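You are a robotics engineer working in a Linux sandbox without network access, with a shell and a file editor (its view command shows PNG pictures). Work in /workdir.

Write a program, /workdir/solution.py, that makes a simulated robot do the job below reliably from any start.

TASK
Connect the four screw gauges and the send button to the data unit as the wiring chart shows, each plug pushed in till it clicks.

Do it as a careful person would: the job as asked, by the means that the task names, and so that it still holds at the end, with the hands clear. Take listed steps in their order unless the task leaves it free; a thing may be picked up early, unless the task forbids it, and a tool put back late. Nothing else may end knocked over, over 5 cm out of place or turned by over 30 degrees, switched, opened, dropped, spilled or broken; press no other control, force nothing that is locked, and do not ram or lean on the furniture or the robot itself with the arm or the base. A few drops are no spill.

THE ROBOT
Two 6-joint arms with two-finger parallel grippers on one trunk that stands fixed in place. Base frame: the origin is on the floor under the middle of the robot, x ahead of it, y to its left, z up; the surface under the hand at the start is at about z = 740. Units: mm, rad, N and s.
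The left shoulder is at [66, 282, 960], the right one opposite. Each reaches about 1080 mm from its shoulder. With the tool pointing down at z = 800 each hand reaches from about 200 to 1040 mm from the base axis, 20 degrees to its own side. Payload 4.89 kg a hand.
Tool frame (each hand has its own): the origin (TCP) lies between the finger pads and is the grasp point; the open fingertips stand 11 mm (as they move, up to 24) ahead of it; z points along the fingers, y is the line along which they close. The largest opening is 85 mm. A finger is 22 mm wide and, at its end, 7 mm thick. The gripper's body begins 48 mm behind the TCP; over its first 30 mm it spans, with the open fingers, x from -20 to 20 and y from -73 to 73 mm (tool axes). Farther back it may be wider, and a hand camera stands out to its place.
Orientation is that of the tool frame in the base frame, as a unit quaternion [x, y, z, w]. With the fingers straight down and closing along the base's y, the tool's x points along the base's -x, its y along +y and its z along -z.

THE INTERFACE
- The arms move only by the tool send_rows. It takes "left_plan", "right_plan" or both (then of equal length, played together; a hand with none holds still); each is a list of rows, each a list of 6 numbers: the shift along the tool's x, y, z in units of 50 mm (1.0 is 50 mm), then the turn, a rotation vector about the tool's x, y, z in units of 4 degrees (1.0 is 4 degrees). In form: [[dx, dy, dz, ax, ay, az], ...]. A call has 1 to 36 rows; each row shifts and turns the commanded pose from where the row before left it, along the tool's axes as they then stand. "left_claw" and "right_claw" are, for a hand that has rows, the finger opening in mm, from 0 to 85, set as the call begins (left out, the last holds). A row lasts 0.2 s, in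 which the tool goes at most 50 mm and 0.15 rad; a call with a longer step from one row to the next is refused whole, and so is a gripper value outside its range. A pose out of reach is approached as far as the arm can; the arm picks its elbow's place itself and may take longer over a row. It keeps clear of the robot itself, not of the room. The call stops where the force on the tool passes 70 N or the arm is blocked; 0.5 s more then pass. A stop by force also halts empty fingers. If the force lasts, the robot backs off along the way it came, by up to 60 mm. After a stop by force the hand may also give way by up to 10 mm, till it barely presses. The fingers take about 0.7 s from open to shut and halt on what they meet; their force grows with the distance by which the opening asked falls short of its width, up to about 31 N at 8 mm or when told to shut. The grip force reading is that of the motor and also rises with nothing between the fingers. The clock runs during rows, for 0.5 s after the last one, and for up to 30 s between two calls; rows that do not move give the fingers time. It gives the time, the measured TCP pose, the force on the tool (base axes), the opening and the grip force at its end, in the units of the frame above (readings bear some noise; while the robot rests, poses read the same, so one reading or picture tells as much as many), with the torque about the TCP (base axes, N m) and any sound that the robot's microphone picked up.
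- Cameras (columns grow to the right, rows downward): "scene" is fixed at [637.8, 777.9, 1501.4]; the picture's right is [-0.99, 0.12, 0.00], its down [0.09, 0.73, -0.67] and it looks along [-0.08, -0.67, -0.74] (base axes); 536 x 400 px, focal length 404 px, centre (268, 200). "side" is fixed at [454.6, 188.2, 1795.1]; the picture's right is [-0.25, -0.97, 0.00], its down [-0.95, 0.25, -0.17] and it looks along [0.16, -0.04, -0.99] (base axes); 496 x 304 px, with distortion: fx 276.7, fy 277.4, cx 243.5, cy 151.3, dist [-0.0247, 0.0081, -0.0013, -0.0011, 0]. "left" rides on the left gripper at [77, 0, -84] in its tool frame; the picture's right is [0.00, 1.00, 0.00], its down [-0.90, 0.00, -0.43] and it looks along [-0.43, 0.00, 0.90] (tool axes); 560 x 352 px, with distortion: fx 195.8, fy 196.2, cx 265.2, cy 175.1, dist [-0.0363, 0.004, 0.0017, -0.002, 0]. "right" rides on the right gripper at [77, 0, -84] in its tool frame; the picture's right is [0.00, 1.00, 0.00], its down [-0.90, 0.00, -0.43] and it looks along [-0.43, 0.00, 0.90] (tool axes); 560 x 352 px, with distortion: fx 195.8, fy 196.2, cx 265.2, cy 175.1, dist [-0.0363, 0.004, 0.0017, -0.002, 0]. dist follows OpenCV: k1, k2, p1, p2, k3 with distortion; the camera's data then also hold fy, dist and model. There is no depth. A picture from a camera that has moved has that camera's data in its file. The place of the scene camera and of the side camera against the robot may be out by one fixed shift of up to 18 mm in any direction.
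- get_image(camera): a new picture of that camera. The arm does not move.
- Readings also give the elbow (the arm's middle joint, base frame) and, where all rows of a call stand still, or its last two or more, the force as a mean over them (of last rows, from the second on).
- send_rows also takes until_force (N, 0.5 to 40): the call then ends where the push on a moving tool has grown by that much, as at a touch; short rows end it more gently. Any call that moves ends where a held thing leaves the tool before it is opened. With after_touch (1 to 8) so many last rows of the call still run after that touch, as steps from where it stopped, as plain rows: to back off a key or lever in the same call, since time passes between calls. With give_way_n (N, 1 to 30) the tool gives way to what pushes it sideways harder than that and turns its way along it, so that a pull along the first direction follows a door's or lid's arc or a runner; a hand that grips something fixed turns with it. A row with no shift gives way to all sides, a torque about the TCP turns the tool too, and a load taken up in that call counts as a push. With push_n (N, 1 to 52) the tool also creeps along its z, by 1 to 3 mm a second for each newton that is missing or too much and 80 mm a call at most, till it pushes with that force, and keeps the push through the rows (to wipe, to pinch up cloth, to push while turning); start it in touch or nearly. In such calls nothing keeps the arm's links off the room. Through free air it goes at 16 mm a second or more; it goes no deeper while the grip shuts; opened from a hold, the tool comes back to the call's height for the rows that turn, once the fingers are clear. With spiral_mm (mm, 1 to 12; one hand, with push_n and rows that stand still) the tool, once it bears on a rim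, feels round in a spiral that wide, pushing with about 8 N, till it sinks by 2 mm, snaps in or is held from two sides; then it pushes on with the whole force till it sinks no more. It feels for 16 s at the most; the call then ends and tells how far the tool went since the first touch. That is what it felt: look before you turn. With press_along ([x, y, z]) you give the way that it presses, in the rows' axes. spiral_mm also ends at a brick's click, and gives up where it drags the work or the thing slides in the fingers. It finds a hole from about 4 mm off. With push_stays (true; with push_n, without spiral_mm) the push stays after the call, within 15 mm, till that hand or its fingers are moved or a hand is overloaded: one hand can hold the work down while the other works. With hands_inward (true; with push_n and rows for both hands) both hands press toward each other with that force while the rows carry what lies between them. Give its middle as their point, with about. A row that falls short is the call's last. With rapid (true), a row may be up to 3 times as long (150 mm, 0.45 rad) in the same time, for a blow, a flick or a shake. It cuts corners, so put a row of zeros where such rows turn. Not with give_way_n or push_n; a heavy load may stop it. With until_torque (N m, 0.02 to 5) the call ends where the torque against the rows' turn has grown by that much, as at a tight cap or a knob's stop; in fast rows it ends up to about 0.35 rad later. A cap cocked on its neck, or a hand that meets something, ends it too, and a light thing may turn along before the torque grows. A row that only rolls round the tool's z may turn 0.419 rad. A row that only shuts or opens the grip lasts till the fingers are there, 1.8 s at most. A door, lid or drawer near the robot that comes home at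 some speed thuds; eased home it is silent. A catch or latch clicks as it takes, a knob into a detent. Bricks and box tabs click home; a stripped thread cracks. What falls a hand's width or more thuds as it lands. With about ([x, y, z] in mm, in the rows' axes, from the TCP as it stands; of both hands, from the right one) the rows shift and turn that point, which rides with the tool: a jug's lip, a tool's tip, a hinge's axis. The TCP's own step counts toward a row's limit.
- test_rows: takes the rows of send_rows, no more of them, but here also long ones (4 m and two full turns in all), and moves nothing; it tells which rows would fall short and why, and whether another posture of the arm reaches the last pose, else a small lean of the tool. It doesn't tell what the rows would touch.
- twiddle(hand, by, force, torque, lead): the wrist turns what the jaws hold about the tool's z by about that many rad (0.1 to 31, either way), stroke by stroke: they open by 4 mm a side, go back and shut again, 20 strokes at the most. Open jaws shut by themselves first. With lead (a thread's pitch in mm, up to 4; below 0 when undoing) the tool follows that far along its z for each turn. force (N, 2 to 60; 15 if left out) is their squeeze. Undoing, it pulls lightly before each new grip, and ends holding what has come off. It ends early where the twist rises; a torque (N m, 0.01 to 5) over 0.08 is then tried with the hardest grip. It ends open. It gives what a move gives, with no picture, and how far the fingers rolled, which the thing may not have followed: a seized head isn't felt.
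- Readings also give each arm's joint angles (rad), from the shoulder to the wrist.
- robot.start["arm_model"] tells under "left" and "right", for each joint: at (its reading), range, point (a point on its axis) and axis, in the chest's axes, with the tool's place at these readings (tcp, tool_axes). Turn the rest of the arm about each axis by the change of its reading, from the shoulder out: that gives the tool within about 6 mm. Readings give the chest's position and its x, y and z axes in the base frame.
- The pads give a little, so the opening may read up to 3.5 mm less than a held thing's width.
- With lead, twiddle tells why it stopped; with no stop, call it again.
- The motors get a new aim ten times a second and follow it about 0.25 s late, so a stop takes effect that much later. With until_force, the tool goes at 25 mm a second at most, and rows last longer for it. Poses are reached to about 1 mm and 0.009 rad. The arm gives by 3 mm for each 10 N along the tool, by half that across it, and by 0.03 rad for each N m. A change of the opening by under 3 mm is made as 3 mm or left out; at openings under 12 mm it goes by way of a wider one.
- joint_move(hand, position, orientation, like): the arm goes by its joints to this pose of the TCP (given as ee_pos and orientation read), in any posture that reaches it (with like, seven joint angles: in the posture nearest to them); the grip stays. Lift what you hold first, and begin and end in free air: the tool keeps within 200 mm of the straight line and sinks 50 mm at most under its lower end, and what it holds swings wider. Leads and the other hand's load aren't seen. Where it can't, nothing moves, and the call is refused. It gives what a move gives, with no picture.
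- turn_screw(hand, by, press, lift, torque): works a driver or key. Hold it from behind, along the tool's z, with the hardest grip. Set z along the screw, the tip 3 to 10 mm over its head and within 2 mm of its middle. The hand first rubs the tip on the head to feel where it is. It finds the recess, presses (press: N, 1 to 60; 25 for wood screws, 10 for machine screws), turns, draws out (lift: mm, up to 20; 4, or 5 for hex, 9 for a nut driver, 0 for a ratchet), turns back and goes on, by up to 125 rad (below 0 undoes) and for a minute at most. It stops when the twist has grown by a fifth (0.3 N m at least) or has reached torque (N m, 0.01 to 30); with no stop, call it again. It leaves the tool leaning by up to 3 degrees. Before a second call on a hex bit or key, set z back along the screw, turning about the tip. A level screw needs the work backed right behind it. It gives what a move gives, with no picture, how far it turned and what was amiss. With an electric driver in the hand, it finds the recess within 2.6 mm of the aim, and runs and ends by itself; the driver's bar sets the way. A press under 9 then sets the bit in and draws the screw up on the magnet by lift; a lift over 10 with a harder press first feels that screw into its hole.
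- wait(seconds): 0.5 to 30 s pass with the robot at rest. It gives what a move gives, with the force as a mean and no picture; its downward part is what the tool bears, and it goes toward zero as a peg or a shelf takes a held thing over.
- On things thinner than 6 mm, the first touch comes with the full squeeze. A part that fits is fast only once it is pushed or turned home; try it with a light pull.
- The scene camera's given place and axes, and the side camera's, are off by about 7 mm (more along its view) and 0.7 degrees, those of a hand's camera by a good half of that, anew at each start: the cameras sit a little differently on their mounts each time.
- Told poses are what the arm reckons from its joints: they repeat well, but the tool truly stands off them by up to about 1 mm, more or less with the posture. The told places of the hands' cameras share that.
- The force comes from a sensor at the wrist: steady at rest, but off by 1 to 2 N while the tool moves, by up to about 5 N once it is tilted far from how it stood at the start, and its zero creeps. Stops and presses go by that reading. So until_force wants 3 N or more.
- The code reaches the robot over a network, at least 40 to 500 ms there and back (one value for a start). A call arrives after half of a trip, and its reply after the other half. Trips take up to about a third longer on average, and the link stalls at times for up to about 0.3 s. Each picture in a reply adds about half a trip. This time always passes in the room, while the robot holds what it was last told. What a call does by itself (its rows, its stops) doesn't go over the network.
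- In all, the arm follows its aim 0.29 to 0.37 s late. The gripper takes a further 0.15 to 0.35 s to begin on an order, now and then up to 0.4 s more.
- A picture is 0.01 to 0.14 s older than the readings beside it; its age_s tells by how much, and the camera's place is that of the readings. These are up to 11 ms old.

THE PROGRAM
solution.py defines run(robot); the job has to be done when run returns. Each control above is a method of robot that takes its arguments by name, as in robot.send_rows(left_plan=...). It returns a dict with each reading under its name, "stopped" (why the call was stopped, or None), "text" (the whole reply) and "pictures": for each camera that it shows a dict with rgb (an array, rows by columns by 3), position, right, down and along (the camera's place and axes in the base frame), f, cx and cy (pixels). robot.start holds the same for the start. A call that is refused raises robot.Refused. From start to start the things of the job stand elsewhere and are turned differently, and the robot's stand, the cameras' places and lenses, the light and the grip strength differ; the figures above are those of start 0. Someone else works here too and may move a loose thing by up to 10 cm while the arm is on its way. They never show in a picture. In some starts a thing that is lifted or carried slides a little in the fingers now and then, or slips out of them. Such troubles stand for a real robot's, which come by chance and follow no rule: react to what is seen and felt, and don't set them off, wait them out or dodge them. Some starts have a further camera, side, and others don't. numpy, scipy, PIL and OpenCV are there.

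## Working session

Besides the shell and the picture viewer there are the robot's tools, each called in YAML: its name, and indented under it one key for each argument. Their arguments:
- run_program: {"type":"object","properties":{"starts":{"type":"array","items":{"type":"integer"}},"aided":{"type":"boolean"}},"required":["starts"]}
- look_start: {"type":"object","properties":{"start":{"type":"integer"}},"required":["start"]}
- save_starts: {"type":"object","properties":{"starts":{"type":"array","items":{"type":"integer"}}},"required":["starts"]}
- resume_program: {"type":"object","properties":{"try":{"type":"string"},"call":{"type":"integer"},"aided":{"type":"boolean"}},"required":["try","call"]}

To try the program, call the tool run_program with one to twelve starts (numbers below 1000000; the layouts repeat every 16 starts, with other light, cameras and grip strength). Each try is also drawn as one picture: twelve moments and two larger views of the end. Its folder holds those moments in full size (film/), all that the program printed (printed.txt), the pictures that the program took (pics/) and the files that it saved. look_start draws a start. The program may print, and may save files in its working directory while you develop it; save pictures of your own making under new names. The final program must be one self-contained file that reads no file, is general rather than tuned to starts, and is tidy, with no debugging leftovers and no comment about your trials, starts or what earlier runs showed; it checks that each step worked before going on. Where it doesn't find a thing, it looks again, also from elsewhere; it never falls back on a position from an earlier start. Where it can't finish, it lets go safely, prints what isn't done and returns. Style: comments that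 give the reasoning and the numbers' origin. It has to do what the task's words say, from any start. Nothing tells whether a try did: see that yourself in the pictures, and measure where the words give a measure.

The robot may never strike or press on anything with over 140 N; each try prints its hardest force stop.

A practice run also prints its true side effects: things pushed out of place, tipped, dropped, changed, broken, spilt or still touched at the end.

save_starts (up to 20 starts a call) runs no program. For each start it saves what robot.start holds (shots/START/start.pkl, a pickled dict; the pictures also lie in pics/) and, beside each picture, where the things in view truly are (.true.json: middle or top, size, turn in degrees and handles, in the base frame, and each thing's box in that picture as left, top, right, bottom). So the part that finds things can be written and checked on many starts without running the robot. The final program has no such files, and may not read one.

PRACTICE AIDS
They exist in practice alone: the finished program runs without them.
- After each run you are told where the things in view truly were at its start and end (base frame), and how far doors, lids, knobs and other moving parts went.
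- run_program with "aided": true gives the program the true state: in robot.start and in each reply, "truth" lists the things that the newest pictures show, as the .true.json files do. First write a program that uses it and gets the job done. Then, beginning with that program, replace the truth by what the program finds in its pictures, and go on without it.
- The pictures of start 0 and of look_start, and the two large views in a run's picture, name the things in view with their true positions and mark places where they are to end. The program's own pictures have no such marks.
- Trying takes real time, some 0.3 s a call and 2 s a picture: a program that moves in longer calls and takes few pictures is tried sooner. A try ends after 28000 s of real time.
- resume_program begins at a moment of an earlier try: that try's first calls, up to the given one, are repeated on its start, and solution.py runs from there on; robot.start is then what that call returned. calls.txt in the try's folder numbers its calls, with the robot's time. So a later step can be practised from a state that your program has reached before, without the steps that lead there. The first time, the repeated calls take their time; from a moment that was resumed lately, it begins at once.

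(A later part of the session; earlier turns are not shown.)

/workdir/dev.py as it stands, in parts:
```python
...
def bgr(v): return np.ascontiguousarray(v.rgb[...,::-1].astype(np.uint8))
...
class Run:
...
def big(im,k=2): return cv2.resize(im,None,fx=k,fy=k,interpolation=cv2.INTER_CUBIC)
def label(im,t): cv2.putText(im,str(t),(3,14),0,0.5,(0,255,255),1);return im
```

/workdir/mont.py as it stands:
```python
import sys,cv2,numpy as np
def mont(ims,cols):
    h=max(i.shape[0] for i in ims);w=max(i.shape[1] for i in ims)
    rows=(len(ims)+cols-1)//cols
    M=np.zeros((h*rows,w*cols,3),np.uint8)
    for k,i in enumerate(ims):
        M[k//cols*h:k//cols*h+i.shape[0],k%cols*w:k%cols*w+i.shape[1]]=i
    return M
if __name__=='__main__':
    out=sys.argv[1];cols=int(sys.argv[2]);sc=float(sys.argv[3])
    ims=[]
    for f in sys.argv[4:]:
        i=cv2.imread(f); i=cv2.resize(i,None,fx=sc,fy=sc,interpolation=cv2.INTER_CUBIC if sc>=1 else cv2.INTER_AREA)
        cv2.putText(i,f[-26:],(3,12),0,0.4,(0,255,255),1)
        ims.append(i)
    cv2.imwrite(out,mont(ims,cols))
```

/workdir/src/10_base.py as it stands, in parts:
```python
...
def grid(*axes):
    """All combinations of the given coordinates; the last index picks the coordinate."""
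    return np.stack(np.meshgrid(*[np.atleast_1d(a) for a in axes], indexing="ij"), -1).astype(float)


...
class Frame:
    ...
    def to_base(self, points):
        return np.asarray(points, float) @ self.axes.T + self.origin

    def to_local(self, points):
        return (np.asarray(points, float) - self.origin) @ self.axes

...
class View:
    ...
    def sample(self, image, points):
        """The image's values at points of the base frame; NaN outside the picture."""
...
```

run_program:
  starts: [0,1,2,3,4,5]
  aided: true

```text
start 0: the program ran to its end; ended at 456 s after 227 calls; force stops 1, the hardest at 70 N; side effects: none; picture: runs/014_start0/film.png
truly, at the start (base frame, mm): red lead middle [544.0, 222.0, 743.0]; red plug middle [550.0, 476.0, 748.0], turned -92.0 degrees; red plug middle [539.0, -31.0, 748.0], turned -81.0 degrees; blue lead middle [632.0, 216.0, 743.0]; blue plug middle [631.0, 480.0, 748.0], turned -71.0 degrees; blue plug middle [633.0, -48.0, 748.0], turned -81.0 degrees; yellow lead middle [484.0, 170.0, 743.0]; yellow plug middle [494.0, 364.0, 748.0], turned -111.0 degrees; yellow plug middle [474.0, -23.0, 748.0], turned -40.0 degrees; white lead middle [667.0, 130.0, 743.0]; white plug middle [649.0, 333.0, 748.0], turned -74.0 degrees; white plug middle [684.0, -73.0, 748.0], turned -78.0 degrees; black lead middle [611.0, -237.0, 743.0]; black plug middle [586.0, -147.0, 748.0], turned 62.0 degrees; wiring chart middle [940.0, -89.0, 908.0], turned -105.0 degrees
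truly, at the end (base frame, mm): red lead middle [615.0, 234.0, 766.0]; red plug middle [694.0, 430.0, 785.0], turned 115.0 degrees; red plug middle [694.0, 39.0, 785.0], turned 74.0 degrees; blue lead middle [615.0, 145.0, 762.0]; blue plug middle [691.0, 359.0, 785.0], turned -89.0 degrees; blue plug middle [694.0, -48.0, 785.0], turned -92.0 degrees; yellow lead middle [603.0, 183.0, 768.0]; yellow plug middle [694.0, 290.0, 785.0], turned 127.0 degrees; yellow plug middle [694.0, 83.0, 785.0], turned 121.0 degrees; white lead middle [602.0, 100.0, 762.0]; white plug middle [694.0, 220.0, 785.0], turned 119.0 degrees; white plug middle [694.0, -5.0, 785.0], turned 70.0 degrees; black lead middle [620.0, -155.0, 762.0]; black plug middle [696.0, -93.0, 785.0], turned 114.0 degrees; wiring chart middle [940.0, -89.0, 908.0], turned -105.0 degrees
Trying again, as a move was stopped: stopped in row 16 (right hand): the force on the tool passed its limit at 70 N (the readings are from after the stop); the commanded pose is now the measured one.
Trying again, as the plug or its cord met something on the way.
t 455.8 pics 77 pushes 9 drags 6 tries [1, 1, 1, 2, 1, 1, 1, 1, 1] cpu 38

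start 1: the program ran to its end; ended at 476 s after 208 calls; force stops 0; side effects: none; picture: runs/014_start1/film.png
truly, at the start (base frame, mm): red lead middle [568.0, 21.0, 743.0]; red plug middle [605.0, 272.0, 748.0], turned -95.0 degrees; red plug middle [532.0, -230.0, 748.0], turned -74.0 degrees; blue lead middle [690.0, 127.0, 743.0]; blue plug middle [686.0, 390.0, 748.0], turned -78.0 degrees; blue plug middle [693.0, -136.0, 748.0], turned -87.0 degrees; yellow lead middle [531.0, 185.0, 743.0]; yellow plug middle [518.0, 378.0, 748.0], turned 124.0 degrees; yellow plug middle [530.0, -9.0, 748.0], turned 31.0 degrees; white lead middle [687.0, 114.0, 744.0]; white plug middle [720.0, 312.0, 748.0], turned -21.0 degrees; white plug middle [645.0, -84.0, 748.0], turned -143.0 degrees; black lead middle [652.0, -280.0, 743.0]; black plug middle [615.0, -186.0, 748.0], turned 89.0 degrees
truly, at the end (base frame, mm): red lead middle [664.0, 184.0, 767.0]; red plug middle [744.0, 380.0, 785.0], turned 77.0 degrees; red plug middle [744.0, -11.0, 785.0], turned 174.0 degrees; blue lead middle [667.0, 105.0, 758.0]; blue plug middle [744.0, 310.0, 785.0], turned 175.0 degrees; blue plug middle [744.0, -99.0, 785.0], turned 112.0 degrees; yellow lead middle [653.0, 133.0, 766.0]; yellow plug middle [744.0, 240.0, 785.0], turned -8.0 degrees; yellow plug middle [744.0, 33.0, 785.0], turned 49.0 degrees; white lead middle [652.0, 53.0, 762.0]; white plug middle [743.0, 170.0, 786.0], turned -169.0 degrees; white plug middle [744.0, -55.0, 785.0], turned 24.0 degrees; black lead middle [670.0, -206.0, 761.0]; black plug middle [746.0, -143.0, 785.0], turned 143.0 degrees; wiring chart middle [1036.0, -198.0, 908.0], turned -98.0 degrees
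t 474.3 pics 71 pushes 9 drags 5 tries [1, 1, 1, 1, 1, 1, 1, 1, 1] cpu 33

start 2: the program ran to its end; ended at 459 s after 227 calls; force stops 1, the hardest at 70 N; side effects: none; picture: runs/014_start2/film.png
truly, at the start (base frame, mm): red lead middle [629.0, 330.0, 743.0]; red plug middle [615.0, 584.0, 748.0], turned -88.0 degrees; red plug middle [644.0, 77.0, 748.0], turned -77.0 degrees; blue lead middle [661.0, 205.0, 743.0]; blue plug middle [640.0, 468.0, 748.0], turned -67.0 degrees; blue plug middle [681.0, -57.0, 748.0], turned -77.0 degrees; yellow lead middle [478.0, 283.0, 743.0]; yellow plug middle [467.0, 476.0, 748.0], turned -105.0 degrees; yellow plug middle [490.0, 90.0, 748.0], turned -34.0 degrees; white lead middle [600.0, 288.0, 743.0]; white plug middle [594.0, 491.0, 748.0], turned -77.0 degrees; white plug middle [606.0, 84.0, 748.0], turned -81.0 degrees; black lead middle [609.0, -172.0, 743.0]; black plug middle [593.0, -71.0, 748.0], turned 86.0 degrees
truly, at the end (base frame, mm): red lead middle [618.0, 284.0, 760.0]; red plug middle [694.0, 480.0, 785.0], turned 121.0 degrees; red plug middle [694.0, 89.0, 785.0], turned 54.0 degrees; blue lead middle [617.0, 205.0, 759.0]; blue plug middle [694.0, 410.0, 785.0], turned 116.0 degrees; blue plug middle [694.0, 1.0, 785.0], turned -44.0 degrees; yellow lead middle [604.0, 232.0, 763.0]; yellow plug middle [694.0, 340.0, 784.0], turned 11.0 degrees; yellow plug middle [694.0, 133.0, 785.0], turned -177.0 degrees; white lead middle [602.0, 154.0, 762.0]; white plug middle [694.0, 270.0, 785.0], turned 143.0 degrees; white plug middle [694.0, 45.0, 785.0], turned 38.0 degrees; black lead middle [621.0, -106.0, 758.0]; black plug middle [696.0, -43.0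, 785.0], turned 111.0 degrees; wiring chart middle [972.0, 2.0, 908.0], turned -87.0 degrees
Trying again, as a move was stopped: stopped in row 6 (left hand): the force on the tool passed its limit at 70 N (the readings are from after the stop); the commanded pose is now the measured one.
t 458.1 pics 77 pushes 10 drags 7 tries [1, 1, 1, 1, 1, 1, 1, 1, 1] cpu 39

start 3: the program ran to its end; ended at 346 s after 173 calls; force stops 0; side effects: none; picture: runs/014_start3/film.png
truly, at the start (base frame, mm): red lead middle [596.0, 111.0, 743.0]; red plug middle [608.0, 365.0, 748.0], turned 104.0 degrees; red plug middle [587.0, -142.0, 748.0], turned 70.0 degrees; blue lead middle [689.0, 246.0, 743.0]; blue plug middle [705.0, 509.0, 748.0], turned -75.0 degrees; blue plug middle [674.0, -17.0, 748.0], turned -85.0 degrees; yellow lead middle [555.0, 137.0, 743.0]; yellow plug middle [561.0, 331.0, 748.0], turned 116.0 degrees; yellow plug middle [548.0, -56.0, 748.0], turned 75.0 degrees; white lead middle [611.0, 161.0, 744.0]; white plug middle [650.0, 359.0, 748.0], turned 38.0 degrees; white plug middle [520.0, -17.0, 748.0], turned -131.0 degrees; black lead middle [655.0, -165.0, 743.0]; black plug middle [640.0, -61.0, 748.0], turned 86.0 degrees
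truly, at the end (base frame, mm): red lead middle [668.0, 284.0, 761.0]; red plug middle [744.0, 480.0, 785.0], turned 76.0 degrees; red plug middle [744.0, 89.0, 785.0], turned 22.0 degrees; blue lead middle [667.0, 204.0, 758.0]; blue plug middle [744.0, 410.0, 785.0], turned -43.0 degrees; blue plug middle [744.0, 1.0, 785.0], turned 66.0 degrees; yellow lead middle [655.0, 232.0, 763.0]; yellow plug middle [744.0, 340.0, 785.0], turned -97.0 degrees; yellow plug middle [744.0, 133.0, 785.0], turned 53.0 degrees; white lead middle [650.0, 155.0, 765.0]; white plug middle [744.0, 270.0, 785.0], turned 53.0 degrees; white plug middle [744.0, 45.0, 785.0], turned -53.0 degrees; black lead middle [671.0, -107.0, 758.0]; black plug middle [746.0, -43.0, 785.0], turned 174.0 degrees; wiring chart middle [1053.0, 8.0, 908.0], turned -99.0 degrees
t 345.0 pics 59 pushes 9 drags 1 tries [1, 1, 1, 1, 1, 1, 1, 1, 1] cpu 26

start 4: the program ran to its end; ended at 458 s after 227 calls; force stops 1, the hardest at 70 N; side effects: none; picture: runs/014_start4/film.png
truly, at the start (base frame, mm): red lead middle [651.0, 26.0, 743.0]; red plug middle [655.0, 279.0, 748.0], turned -92.0 degrees; red plug middle [647.0, -228.0, 748.0], turned -81.0 degrees; blue lead middle [750.0, 49.0, 743.0]; blue plug middle [749.0, 312.0, 748.0], turned -71.0 degrees; blue plug middle [751.0, -215.0, 748.0], turned -81.0 degrees; yellow lead middle [576.0, 2.0, 743.0]; yellow plug middle [593.0, 195.0, 748.0], turned -113.0 degrees; yellow plug middle [560.0, -191.0, 748.0], turned -42.0 degrees; white lead middle [706.0, 102.0, 743.0]; white plug middle [705.0, 305.0, 748.0], turned -79.0 degrees; white plug middle [706.0, -102.0, 748.0], turned -82.0 degrees; black lead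 middle [710.0, -317.0, 743.0]; black plug middle [706.0, -215.0, 748.0], turned 78.0 degrees
truly, at the end (base frame, mm): red lead middle [714.0, 134.0, 767.0]; red plug middle [794.0, 330.0, 785.0], turned 87.0 degrees; red plug middle [794.0, -61.0, 785.0], turned 27.0 degrees; blue lead middle [743.0, 44.0, 770.0]; blue plug middle [794.0, 260.0, 785.0], turned 170.0 degrees; blue plug middle [793.0, -149.0, 784.0], turned 179.0 degrees; yellow lead middle [703.0, 82.0, 768.0]; yellow plug middle [794.0, 190.0, 785.0], turned 79.0 degrees; yellow plug middle [794.0, -17.0, 785.0], turned 3.0 degrees; white lead middle [702.0, 4.0, 761.0]; white plug middle [794.0, 120.0, 785.0], turned -139.0 degrees; white plug middle [794.0, -105.0, 785.0], turned 155.0 degrees; black lead middle [721.0, -256.0, 757.0]; black plug middle [796.0, -193.0, 785.0], turned -128.0 degrees; wiring chart middle [1090.0, -169.0, 908.0], turned -78.0 degrees
Trying again, as a move was stopped: stopped in row 5 (left hand): the force on the tool passed its limit at 70 N (the readings are from after the stop); the commanded pose is now the measured one.
t 457.8 pics 76 pushes 11 drags 4 tries [1, 2, 1, 1, 1, 1, 1, 2, 1] cpu 36

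start 5: the program ran to its end; ended at 468 s after 234 calls; force stops 0; side effects: none; picture: runs/014_start5/film.png
truly, at the start (base frame, mm): red lead middle [806.0, 182.0, 743.0]; red plug middle [751.0, 429.0, 748.0], turned -77.0 degrees; red plug middle [860.0, -66.0, 748.0], turned -72.0 degrees; blue lead middle [862.0, 119.0, 743.0]; blue plug middle [879.0, 381.0, 748.0], turned -82.0 degrees; blue plug middle [843.0, -143.0, 748.0], turned -95.0 degrees; yellow lead middle [673.0, 29.0, 743.0]; yellow plug middle [657.0, 222.0, 748.0], turned -103.0 degrees; yellow plug middle [688.0, -164.0, 748.0], turned -32.0 degrees; white lead middle [867.0, 37.0, 744.0]; white plug middle [854.0, 241.0, 748.0], turned -80.0 degrees; white plug middle [883.0, -166.0, 748.0], turned -88.0 degrees; black lead middle [814.0, -342.0, 743.0]; black plug middle [786.0, -255.0, 748.0], turned 52.0 degrees
truly, at the end (base frame, mm): red lead middle [814.0, 133.0, 765.0]; red plug middle [894.0, 330.0, 785.0], turned -120.0 degrees; red plug middle [894.0, -61.0, 785.0], turned 96.0 degrees; blue lead middle [812.0, 56.0, 765.0]; blue plug middle [894.0, 260.0, 785.0], turned 38.0 degrees; blue plug middle [894.0, -149.0, 785.0], turned -92.0 degrees; yellow lead middle [803.0, 83.0, 767.0]; yellow plug middle [894.0, 190.0, 785.0], turned -97.0 degrees; yellow plug middle [894.0, -17.0, 785.0], turned 146.0 degrees; white lead middle [802.0, 5.0, 760.0]; white plug middle [894.0, 120.0, 785.0], turned -66.0 degrees; white plug middle [894.0, -105.0, 785.0], turned 109.0 degrees; black lead middle [820.0, -255.0, 763.0]; black plug middle [896.0, -193.0, 785.0], turned 146.0 degrees; wiring chart middle [1170.0, -96.0, 908.0], turned -107.0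 degrees
t 467.4 pics 80 pushes 9 drags 8 tries [1, 1, 1, 1, 1, 1, 1, 1, 1] cpu 39
```

```bash
cd /workdir && cat > lg.sh <<'E'
#!/bin/bash
# brief log
grep -v "   look \|     send" runs/$1/log.txt | grep -v "^ *[0-9.]* rows" | sed 's/ q0\./ q/g; s/yellow/yl/g; s/white/wh/g; s/black/bk/g; s/blue/bu/g; s/  */ /g' | cut -c1-${2:-230}
E
chmod +x lg.sh; for s in 0 2 4; do echo "== $s"; grep -B9 -A3 "limit at 70" runs/014_start$s/log.txt | grep -v "  look " | head -12 | cut -c1-200; done; ./lg.sh 014_start0 260 | grep -v "close\|held"
```

```text
== 0
  89.6      send right 3 {} [ 632.5 -109.3  834.4] F [ 0.3  0.  -0.7] w 0.0 g 24.7   
  91.4 SURVEY yellow(-216,369,88 q0.92) yellow(-235,-20,-93 q0.92) red(-171,-28,-91 q0.89) red(-160,481,89 q0.90) blue(-82,483,76 q0.89) blue(-76,-44,-87 q0.86) black(-125,-144,85 q0.85) white(-77,-11
  91.4 DRAG white(-77,-115,-98 q0.77) [-24.  16.   0.]
  95.9    close white(-77,-113,-99 q0.76) err [ 2.7 -0.5 -2.8] tilt 80
  97.5      send right 2 {} [ 633.5 -118.4  792.4] F [ 0.4  0.3 -0.2] w 0.0 g 23.1   
 101.3      send right 17 {'until_force': 4} [ 631.7 -118.5  780.4] F [ 0.5 -0.3  1.7] w 0.0 g 23.2  stopped in row 16 (right hand): the force on the tool changed by as much as was asked; the commande
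 105.2      send right 18 {} [601.3 -97.2 780. ] F [ 0.3 -0.6  2.9] w 0.0 g 22.7  stopped in row 16 (right hand): the force on the tool passed its limit at 70 N (the readings are from after th 
 106.5      send right 3 {} [601.6 -97.3 834.8] F [ 0.5  0.1 -0.2] w 0.0 g 23.0   
 106.5 PRINT Trying again, as a move was stopped: stopped in row 16 (right hand): the force on the tool passed its limit at 70 N (the readings are from after the stop); the commanded pose is now the m
 108.3 SURVEY yellow(-216,369,88 q0.92) yellow(-235,-20,-93 q0.92) red(-171,-28,-91 q0.89) red(-160,481,89 q0.90) blue(-81,492,73 q0.90) black(-126,-144,87 q0.82) white(-110,-106,-113 q0.78) white(-82
== 2
 180.6      send left 3 {} [571.1 491.8 832.9] F [ 0.7  0.  -0.3] w 0.0 g 28.5   
 182.4 SURVEY yellow(-242,433,94 q0.93) yellow(-220,43,-87 q0.93) red(-106,475,80 q0.91) blue(-97,400,116 q0.88) blue(-95,-94,-105 q0.86) white(-141,449,90 q0.84) black(-138,-116,100 q0.80) white(-134
 182.4 DRAG red(-106,475,80 q0.91) [ 6. -0.  0.]
 186.9    close red(-106,476,80 q0.92) err [ 0.4 -1.8  1.1] tilt 90
 188.4      send left 2 {} [604.7 518.6 793.1] F [ 0.4 -0.2  0.1] w 0.0 g 28.2   
 192.8      send left 17 {'until_force': 4} [604.7 519.  779.9] F [0.6 0.2 0.6] w 0.0 g 28.4  stopped in row 17 (left hand): the force on the tool changed by as much as was asked; the commanded pose n
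 194.6      send left 10 {} [612.5 519.  779.9] F [0.  0.2 0.1] w 0.0 g 28.7  stopped in row 6 (left hand): the force on the tool passed its limit at 70 N (the readings are from after the  
 196.1      send left 3 {} [612.3 519.3 834.7] F [ 0.4  0.  -0.5] w 0.0 g 28.8   
 196.1 PRINT Trying again, as a move was stopped: stopped in row 6 (left hand): the force on the tool passed its limit at 70 N (the readings are from after the stop); the commanded pose is now the mea
 197.9 SURVEY yellow(-243,432,94 q0.93) yellow(-219,43,-87 q0.93) red(-100,474,79 q0.90) blue(-97,400,115 q0.88) blue(-95,-94,-105 q0.86) white(-142,449,91 q0.83) black(-138,-116,100 q0.80) white(-134
== 4
 105.2      send right 4 {} [ 773.3 -148.6  855.4] F [ 0.  -2.  -0.8] w 24.8 g 0.0   
 107.6 SURVEY yellow(-218,300,86 q0.94) yellow(-250,-88,-95 q0.92) red(-155,386,89 q0.89) red(-163,-124,-91 q0.89) blue(-80,412,83 q0.88) white(-104,412,89 q0.80) black(-105,-111,88 q0.80) white(-102,
 107.6 DRAG white(-104,412,89 q0.80) [-36.  32.   0.]
 111.9    close white(-103,412,88 q0.74) err [2.4 0.1 0.1] tilt 90
 113.6      send left 2 {} [707.1 307.2 792.3] F [ 0.1  0.1 -0.1] w 0.0 g 26.3   
 117.5      send left 17 {'until_force': 4} [707.5 307.6 779.6] F [0.  0.5 0.7] w 0.0 g 26.8  stopped in row 16 (left hand): the force on the tool changed by as much as was asked; the commanded pose n
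 119.0      send left 24 {} [704.8 309.8 779.8] F [-0.8 -0.3  1.4] w 0.0 g 23.5  stopped in row 5 (left hand): the force on the tool passed its limit at 70 N (the readings are from after the  
 120.5      send left 3 {} [704.8 309.9 834.6] F [ 0.4  0.3 -0.2] w 0.0 g 27.0   
 120.5 PRINT Trying again, as a move was stopped: stopped in row 5 (left hand): the force on the tool passed its limit at 70 N (the readings are from after the stop); the commanded pose is now the mea
 122.4 SURVEY yellow(-218,300,86 q0.94) yellow(-250,-87,-95 q0.91) red(-155,385,89 q0.88) red(-163,-124,-91 q0.89) blue(-80,412,84 q0.88) black(-105,-111,88 q0.80) white(-106,413,88 q0.78) white(-103,
 34.6 SURVEY yl(-216,369,88 q93) yl(-235,-20,-93 q92) red(-171,-28,-91 q89) red(-160,481,89 q90) bu(-77,-44,-88 q87) bu(-79,485,89 q87) bk(-125,-143,84 q84) wh(-59,338,92 q76) wh(-24,-70,-80 q71) || 
 34.6 DRAG wh(-59,338,92 q76) [-36. 8.1 0. ]
 52.2 SURVEY yl(-216,369,88 q92) yl(-235,-20,-93 q93) red(-171,-28,-91 q89) red(-160,481,89 q89) bu(-82,483,76 q89) bu(-77,-44,-89 q87) bk(-125,-144,84 q83) wh(-89,346,93 q76) wh(-24,-59,-80 q71) || 
 52.2 DRAG wh(-24,-59,-80 q71) [-54.1 -63.9 0. ]
 73.9 SURVEY yl(-216,369,88 q93) yl(-235,-20,-93 q93) red(-171,-28,-91 q89) red(-160,481,89 q90) bu(-82,483,76 q89) bk(-125,-144,84 q85) bu(-76,-45,-86 q84) wh(-65,-106,-87 q78) wh(-83,303,91 q77) || 
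 73.9 DRAG wh(-65,-106,-87 q78) [-12. 0. 0.]
 91.4 SURVEY yl(-216,369,88 q92) yl(-235,-20,-93 q92) red(-171,-28,-91 q89) red(-160,481,89 q90) bu(-82,483,76 q89) bu(-76,-44,-87 q86) bk(-125,-144,85 q85) wh(-77,-115,-98 q77) wh(-82,294,92 q77) || 
 91.4 DRAG wh(-77,-115,-98 q77) [-24. 16. 0.]
 106.5 PRINT Trying again, as a move was stopped: stopped in row 16 (right hand): the force on the tool passed its limit at 70 N (the readings are from after the stop); the commanded pose is now the measured one.
 108.3 SURVEY yl(-216,369,88 q92) yl(-235,-20,-93 q92) red(-171,-28,-91 q89) red(-160,481,89 q90) bu(-81,492,73 q90) bk(-126,-144,87 q82) wh(-110,-106,-113 q78) wh(-82,294,99 q78) bu(-81,-30,-101 q70) || 
 108.3 DRAG bu(-81,-30,-101 q70) [-24. 16. 0.]
 125.3 SURVEY yl(-236,-20,-93 q92) yl(-216,369,88 q92) red(-171,-28,-91 q89) red(-160,481,89 q90) bu(-82,-29,-96 q87) bu(-81,493,73 q89) bk(-126,-144,87 q81) wh(-82,295,102 q80) wh(-114,-102,-102 q78) || 
 125.3 CONNECT bu(-81,493,73 q89) gauges 1 [709.4 359.2 785.4]
 156.8 SURVEY yl(-236,-20,-93 q92) yl(-216,369,88 q92) red(-171,-28,-91 q89) red(-161,481,89 q90) bu(-82,-29,-96 q87) bk(-127,-144,87 q83) wh(-114,-102,-102 q78) wh(-82,295,102 q79) || blug:0.3/84
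 156.8 CONNECT bu(-82,-29,-96 q87) unit 3 [709.3 -49.3 785. ]
 187.9 SURVEY yl(-216,369,88 q92) yl(-236,-20,-93 q92) red(-171,-28,-91 q89) red(-160,481,89 q90) bk(-126,-143,87 q81) wh(-116,-100,-86 q79) wh(-86,303,77 q73) || blug:0.3/86 bluu:-0.0/86
 187.9 CONNECT wh(-86,303,77 q73) gauges 3 [709.4 219.2 785.4]
 206.7 PUT DOWN
 214.7 PRINT Trying again, as the plug or its cord met something on the way.
 216.7 SURVEY yl(-216,369,88 q92) yl(-235,-20,-93 q92) red(-171,-28,-91 q89) red(-160,481,89 q90) wh(-103,-139,-84 q78) bk(-125,-144,84 q72) wh(-39,255,43 q72) || blug:1.1/82 whig:-41.8/3! bluu:0.0/87
 216.7 DRAG bk(-125,-144,84 q72) [-18. 0. 0.]
 233.0 SURVEY yl(-216,369,88 q93) yl(-235,-20,-93 q93) red(-171,-28,-91 q89) red(-161,481,89 q90) bk(-140,-144,90 q84) wh(-103,-139,-85 q80) wh(-39,254,42 q70) || blug:1.7/81 whig:-45.2/0! bluu:0.3/87
 233.0 CONNECT wh(-39,254,42 q70) gauges 3 [709.4 219.2 785.4]
 260.9 SURVEY yl(-235,-20,-93 q93) yl(-216,369,88 q92) red(-171,-28,-91 q89) red(-160,481,89 q90) bk(-140,-144,90 q84) wh(-105,-119,-77 q80) || blug:1.5/80 whig:0.1/73 bluu:0.2/86
 260.9 CONNECT wh(-105,-119,-77 q80) unit 2 [709.4 -5.3 785. ]
 292.5 SURVEY yl(-236,-20,-93 q92) yl(-216,369,87 q92) red(-171,-29,-91 q89) red(-161,481,89 q90) bk(-141,-144,91 q83) || blug:1.6/83 whig:-0.0/80 whiu:0.5/82 bluu:0.6/85
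 292.5 CONNECT bk(-141,-144,91 q83) unit 4 [709.2 -93.3 785. ]
 325.8 SURVEY yl(-236,-20,-93 q92) yl(-216,369,88 q92) red(-171,-28,-91 q89) red(-160,481,89 q90) || blug:1.5/81 whig:0.4/75 whiu:0.6/82 bluu:0.5/85 blau:-2.0/66
 325.8 CONNECT red(-160,481,89 q90) gauges 0 [709.4 429.2 785.4]
 356.3 SURVEY yl(-236,-20,-93 q93) yl(-216,369,88 q92) red(-171,4,-90 q90) || redg:-0.9/89 blug:1.4/80 whig:-0.3/73 whiu:0.3/82 bluu:0.6/85 blau:-1.2/69
 356.3 CONNECT red(-171,4,-90 q90) unit 1 [709.5 38.7 785. ]
 387.2 SURVEY yl(-216,369,88 q92) yl(-236,-20,-93 q92) || redg:-0.6/89 blug:1.9/80 whig:0.3/74 redu:0.7/88 whiu:0.4/81 bluu:0.6/86 blau:-1.2/67
 387.2 CONNECT yl(-216,369,88 q92) gauges 2 [709.4 289.2 785.4]
 421.2 SURVEY yl(-229,8,-108 q92) || redg:-0.7/89 blug:1.5/82 yelg:-0.1/85 whig:0.2/76 redu:0.5/87 whiu:-0.1/82 bluu:0.3/86 blau:-1.0/68
 421.2 CONNECT yl(-229,8,-108 q92) unit 0 [709.5 82.7 785. ]
 455.8 SURVEY || redg:-0.7/89 blug:1.2/80 yelg:0.3/84 whig:0.1/77 yelu:-0.2/89 redu:0.5/87 whiu:-0.0/83 bluu:0.5/85 blau:-1.5/69
```

```bash
cd /workdir && awk '$1>187 && $1<217' runs/014_start0/log.txt | cut -c1-210; echo; ./lg.sh 014_start4 250 | grep -v "close\|held" | tail -22; grep -H HEARD runs/014_*/log.txt | grep -v "HEARD snap" | cut -c1-250; grep -h "held err" runs/014_*/log.txt | awk '{$1="";print}' | tr '\n' ';' | sed 's/held err//g; s/  */ /g'
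```

```text
 187.9    look 41 left survey
 187.9    look 42 right survey
 187.9 SURVEY yellow(-216,369,88 q0.92) yellow(-236,-20,-93 q0.92) red(-171,-28,-91 q0.89) red(-160,481,89 q0.90) black(-126,-143,87 q0.81) white(-116,-100,-86 q0.79) white(-86,303,77 q0.73) || blug:0.3/86 bluu
 187.9 CONNECT white(-86,303,77 q0.73) gauges 3 [709.4 219.2 785.4]
 193.6    look 43 left hover
 193.6    close white(-86,306,78 q0.85) err [ 0.1 -0.1  0.2] tilt 90
 195.2      send left 2 {} [621.8 291.7 792.2] F [ 0.2 -0.9  1. ] w 24.8 g 0.0   
 198.6      send left 13 {'until_force': 4} [621.3 292.1 767.1] F [ 0.1 -0.9  1. ] w 24.8 g 0.0   
 200.4      send left 3 {'left_claw': 0} [621.3 292.1 767.3] F [ 0.  -0.8  1.1] w 16.0 g 31.3   
 206.7      send left 27 {'until_force': 6.0} [643.  227.4 833.6] F [-0.4  0.1 -0.1] w 16.0 g 30.7  stopped in row 27 (left hand): the force on the tool changed by as much as was asked; the commanded pose now l
 206.7 PUT DOWN
 211.1      send left 18 {'until_force': 6.0} [642.1 227.3 769.4] F [-0.1  0.6  0.8] w 16.0 g 30.7   
 212.9      send left 3 {'left_claw': 25.0} [642.  227.4 769.4] F [ 0.1 -0.6  0.6] w 24.8 g 0.1   
 214.7      send left 4 {} [623.6 224.4 820.3] F [ 0.2  1.2 -0.4] w 25.2 g 0.5   
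 214.7 PRINT Trying again, as the plug or its cord met something on the way.
 216.7    look 44 left survey
 216.7    look 45 right survey
 216.7 SURVEY yellow(-216,369,88 q0.92) yellow(-235,-20,-93 q0.92) red(-171,-28,-91 q0.89) red(-160,481,89 q0.90) white(-103,-139,-84 q0.78) black(-125,-144,84 q0.72) white(-39,255,43 q0.72) || blug:1.1/82 whig
 216.7 DRAG black(-125,-144,84 q0.72) [-18.   0.   0.]

 122.4 DRAG wh(-106,413,88 q78) [-30. 16. 0.]
 141.3 SURVEY yl(-218,300,86 q94) yl(-250,-88,-95 q92) red(-163,-125,-91 q89) red(-155,385,89 q88) bu(-80,412,84 q89) wh(-135,428,90 q81) bk(-105,-111,88 q81) wh(-104,21,-87 q69) || bluu:0.3/87
 141.3 CONNECT bu(-80,412,84 q89) gauges 1 [810.4 259.7 785.3]
 171.0 SURVEY yl(-218,300,86 q94) yl(-250,-88,-95 q92) red(-163,-125,-91 q89) red(-155,385,89 q88) wh(-135,429,91 q80) bk(-105,-111,88 q79) wh(-102,20,-87 q76) || blug:0.4/88 bluu:0.5/87
 171.0 CONNECT wh(-102,20,-87 q76) unit 2 [ 811. -104.7 784.9]
 202.6 SURVEY yl(-218,300,86 q94) yl(-250,-88,-95 q92) red(-163,-124,-91 q90) red(-155,385,89 q88) bu(-56,369,23 q90) bu(-23,-61,-5 q87) wh(-142,331,87 q82) bk(-104,-110,88 q80) || blug:-5.0/0! whiu:-0.8/80 bluu:1.3/0!
 202.6 CONNECT bu(-23,-61,-5 q87) unit 3 [ 811. -148.7 784.9]
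 230.2 SURVEY yl(-218,300,86 q94) yl(-250,-88,-95 q91) red(-155,385,89 q88) bu(-57,369,26 q90) red(-163,-125,-91 q89) wh(-142,331,88 q81) bk(-105,-111,88 q81) || blug:-5.2/0! whiu:0.1/82 bluu:1.2/86
 230.2 CONNECT bu(-57,369,26 q90) gauges 1 [810.4 259.7 785.3]
 258.1 SURVEY yl(-218,300,86 q94) yl(-250,-88,-95 q92) red(-163,-125,-91 q89) red(-156,385,89 q88) wh(-142,331,87 q81) bk(-105,-111,87 q80) || blug:-0.5/89 whiu:0.2/81 bluu:1.0/86
 258.1 CONNECT bk(-105,-111,87 q80) unit 4 [ 811. -192.7 784.9]
 288.3 SURVEY yl(-218,300,86 q94) yl(-250,-88,-95 q92) red(-155,385,89 q88) red(-163,-124,-91 q89) wh(-142,331,87 q81) || blug:-0.5/87 whiu:0.1/83 bluu:1.4/86 blau:-0.7/68
 288.3 CONNECT wh(-142,331,87 q81) gauges 3 [810.3 119.7 785.3]
 323.9 SURVEY yl(-218,300,86 q93) yl(-250,-88,-95 q92) red(-156,385,94 q88) red(-163,-125,-91 q89) || blug:-0.5/88 whig:0.7/73 whiu:0.7/82 bluu:1.4/85 blau:-0.4/68
 323.9 CONNECT red(-156,385,94 q88) gauges 0 [810.4 329.7 785.3]
 356.5 SURVEY yl(-218,300,86 q94) yl(-250,-88,-95 q92) red(-167,5,-89 q89) || redg:0.2/91 blug:-0.1/88 whig:0.6/73 whiu:0.4/80 bluu:1.2/86 blau:-0.9/70
 356.5 CONNECT red(-167,5,-89 q89) unit 1 [810.9 -60.7 784.9]
 388.2 SURVEY yl(-218,300,86 q94) yl(-250,-88,-95 q92) || redg:0.0/90 blug:-0.3/88 whig:1.3/76 redu:0.7/88 whiu:0.3/82 bluu:1.2/86 blau:-0.5/68
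 388.2 CONNECT yl(-218,300,86 q94) gauges 2 [810.3 189.7 785.3]
 422.3 SURVEY yl(-234,10,-110 q91) || redg:0.1/90 blug:-0.4/87 yelg:0.5/88 whig:0.5/75 redu:1.2/89 whiu:0.1/81 bluu:1.3/87 blau:-1.0/70
 422.3 CONNECT yl(-234,10,-110 q91) unit 0 [810.9 -16.7 784.9]
 457.8 SURVEY || redg:-0.3/90 blug:-0.6/87 yelg:0.6/85 whig:2.2/73 yelu:1.3/91 redu:0.8/89 whiu:0.2/79 bluu:1.2/85 blau:-0.7/68
runs/014_start4/log.txt: 202.6      send left 5 {'left_claw': 85, 'right_claw': 85} [710.6 264.6 975.9] F [-0.1 -0.3 -0.4] w 85.2 g 0.1 HEARD pop, pop  
 [-1.9 -0. 0.2] tilt 90; [-4.2 -0.3 -1.6] tilt 90; [-0.2 0.4 0.2] tilt 90; [ 1.8 -0. -0. ] tilt 90; [-4.1 0.1 -0.3] tilt 90; [-1.7 0.3 -0.1] tilt 90; [-0.5 0. -0.3] tilt 90; [-1.3 -0. 0.2] tilt 90; [-0.4 -0.5 0.2] tilt 90; [-2.3 0.1 0.2] tilt 92; [-1.4 -1.2 -1.5] tilt 84; [-0.4 -0.3 -0.3] tilt 90; [-1.1 1. 0.4] tilt 90; [-1.5 1.1 0.9] tilt 90; [-0.9 0.3 0.3] tilt 90; [-2.9 0.1 0.8] tilt 92; [-2.8 1.1 -0.2] tilt 90; [-0.9 -0.5 0.7] tilt 92; [ 0.9 -1.1 1. ] tilt 90; [ 0.2 -0.5 1.7] tilt 90; [-2.6 0.3 1.2] tilt 90; [-1.6 0.4 1.1] tilt 90; [ 1.2 -1.7 1.3] tilt 90; [-2.7 -1. 1.5] tilt 90; [-0. 1. 0.8] tilt 90; [-0.8 -0.8 3. ] tilt 96; [-3.2 -0.1 1.8] tilt 94; [-0.2 0.7 -0.2] tilt 90; [-0.1 0.1 0.1] tilt 90; [ 0.8 1. -0.2] tilt 90; [-4.1 0.5 0.1] tilt 90; [-0.5 -0.1 -0.1] tilt 90; [-1.2 0.9 0.7] tilt 90; [-1.3 -0.2 0.2] tilt 90; [-1. -0.1 -0.5] tilt 90; [ 0.6 -0.4 0.5] tilt 90; [-0.5 0.4 -0.4] tilt 90; [-0.4 -1.9 -0.3] tilt 89; [0.5 0.5 0.2] tilt 90; [ 1.5 -0.2 -0.8] tilt 95; [ 1.8 -0.5 0. ] tilt 90; [-3.4 0.9 0.7] tilt 90; [1.1 0.4 0.5] tilt 90; [-0.6 -0.2 -0.5] tilt 90; [-1.1 -0.2 0.3] tilt 90; [-0.5 -0.8 -0.1] tilt 90; [-0.8 0.2 0.4] tilt 90; [0.8 1.1 1. ] tilt 90; [-3.1 -0.4 0.9] tilt 90; [-0.9 0.5 0.3] tilt 90; [3.7 1.2 1. ] tilt 90; [-2.1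 0.2 0.6] tilt 90; [-5. -0.9 0.8] tilt 90; [ 0.4 -0.1 0.3] tilt 90; [-2.7 0.5 0.4] tilt 93; [-0.9 -0.4 -0.2] tilt 90;
```

```bash
cd /workdir && awk '$1>170 && $1<203' runs/014_start4/log.txt | cut -c1-170; python3 - <<'E'
from dev import *
ims=[]
R=Run('014_start4')
idx=[i for i,m in enumerate(R.meta) if 170<m['t']<203]
for i in idx[1:4]+idx[-1:]: ims.append(label(big(bgr(R[i])[:300],1.6),f"{i} {R.meta[i]['hand']} {R.meta[i]['tag']} {R.meta[i]['t']}"))
R=Run('014_start0')
for i in (41,43,44,47): ims.append(label(big(bgr(R[i])[:300],1.6),f"{i} {R.meta[i]['hand']} {R.meta[i]['tag']} {R.meta[i]['t']}"))
cv2.imwrite('v/a.png',mont(ims,2))
E
```

```text
 171.0    look 38 left survey
 171.0    look 39 right survey
 171.0 SURVEY yellow(-218,300,86 q0.94) yellow(-250,-88,-95 q0.92) red(-163,-125,-91 q0.89) red(-155,385,89 q0.88) white(-135,429,91 q0.80) black(-105,-111,88 q0.79) whit
 171.0 CONNECT white(-102,20,-87 q0.76) unit 2 [ 811.  -104.7  784.9]
 177.2    look 40 right hover
 177.2    close white(-104,18,-88 q0.77) err [ 1.1 -0.5  0.1] tilt 90
 178.9      send right 2 {} [706.9 -77.9 791.9] F [ 0.1 -1.1  0.4] w 25.2 g 0.0   
 182.3      send right 13 {'until_force': 4} [707.1 -76.6 767.9] F [ 0.7 -1.1  0.5] w 25.2 g 0.1   
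 184.4      send right 3 {'right_claw': 0} [707.1 -76.6 767.9] F [ 0.4 -1.2  0.6] w 16.0 g 34.1   
 190.4      send right 26 {'until_force': 6.0} [ 745.5 -103.4  834.9] F [ 0.6  2.5 -1.9] w 16.0 g 34.1   
 190.4    look 41 right held
 190.4    held err [0.5 0.5 0.2] tilt 90
 193.5      send right 9 {'until_force': 6.0} [ 772.  -106.2  804.4] F [ 0.5  0.6 -1.1] w 16.0 g 34.2   
 196.4      send right 10 {'push_n': 20.0} [ 786.7 -104.8  805.1] F [-15.2   1.    3.3] w 16.0 g 33.8 HEARD snap  
 199.1      send right 3 {'right_claw': 25.0} [ 786.6 -104.5  805.2] F [-0.2 -0.8 -0.5] w 24.4 g 0.1   
 200.7      send right 4 {} [ 771.8 -105.1  854.9] F [ 0.1  0.7 -2.9] w 24.8 g 0.1   
 202.6      send left 5 {'left_claw': 85, 'right_claw': 85} [710.6 264.6 975.9] F [-0.1 -0.3 -0.4] w 85.2 g 0.1 HEARD pop, pop  
 202.6    look 42 left survey
 202.6    look 43 right survey
 202.6 SURVEY yellow(-218,300,86 q0.94) yellow(-250,-88,-95 q0.92) red(-163,-124,-91 q0.90) red(-155,385,89 q0.88) blue(-56,369,23 q0.90) blue(-23,-61,-5 q0.87) white(-14
 202.6 CONNECT blue(-23,-61,-5 q0.87) unit 3 [ 811.  -148.7  784.9]
```

View /workdir/v/a.png

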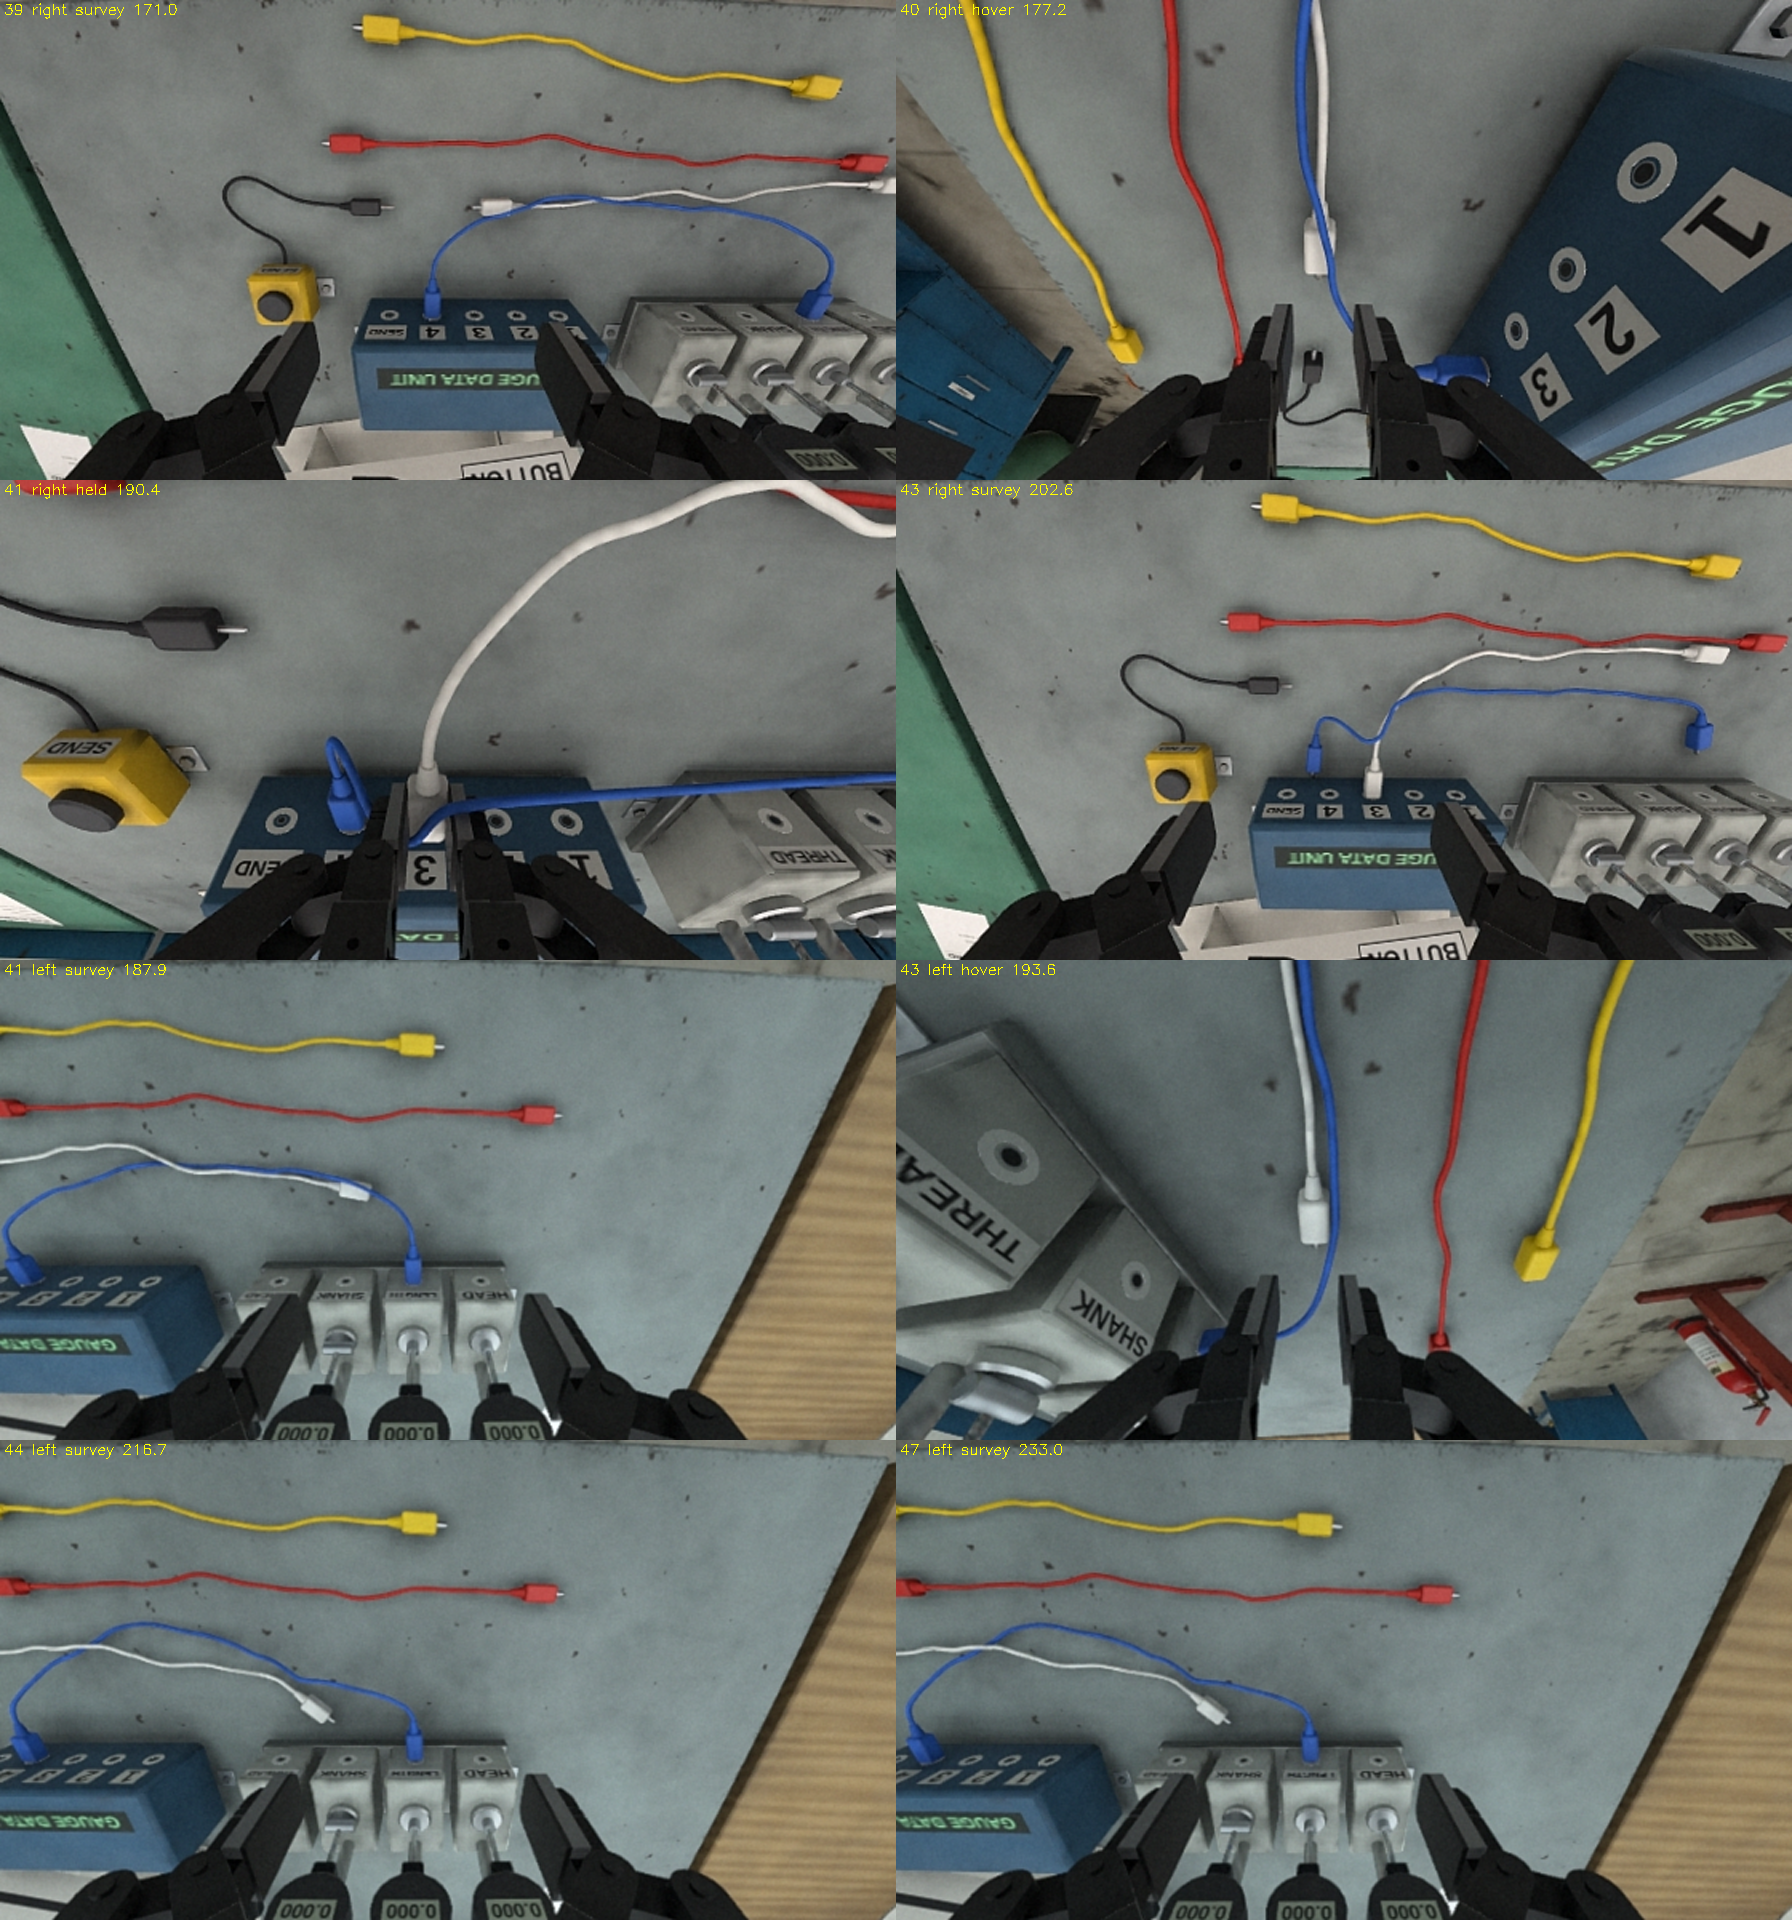

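```bash
cd /workdir && cat > top.py <<'E'
from dev import *
def mosaic(R,i,sc=1.5,z=-37):
    P=R.U.to_base(grid(np.arange(30,-290,-sc),np.arange(640,-300,-sc),z)[:,:,0])
    a,b=[np.nan_to_num(R[k].sample(R[k].rgb,P)) for k in (i,i+1)]
    w=(R.U.to_local(P)[...,1:2]>160)
    return np.ascontiguousarray(np.where(w,a,b)[...,::-1].astype(np.uint8))
def topx(R,P,sc=1.5):
    L=R.U.to_local(P);return np.stack([(640-L[...,1])/sc,(30-L[...,0])/sc],-1)
def surveys(R): return [i for i,m in enumerate(R.meta) if m['tag']=='survey' and m['hand']=='left']
if __name__=='__main__':
    ims=[]
    for r in sys.argv[1:]:
        r,_,t0=r.partition(':');R=Run(r)
        ims+=[label(mosaic(R,i),f"{r} #{i} t={R.meta[i]['t']}") for i in surveys(R) if R.meta[i]['t']>=float(t0 or 0)]
    cv2.imwrite('v/a.png',mont(ims,3))
E
python3 top.py 014_start1:130 014_start3
```

```text
(no output)
```

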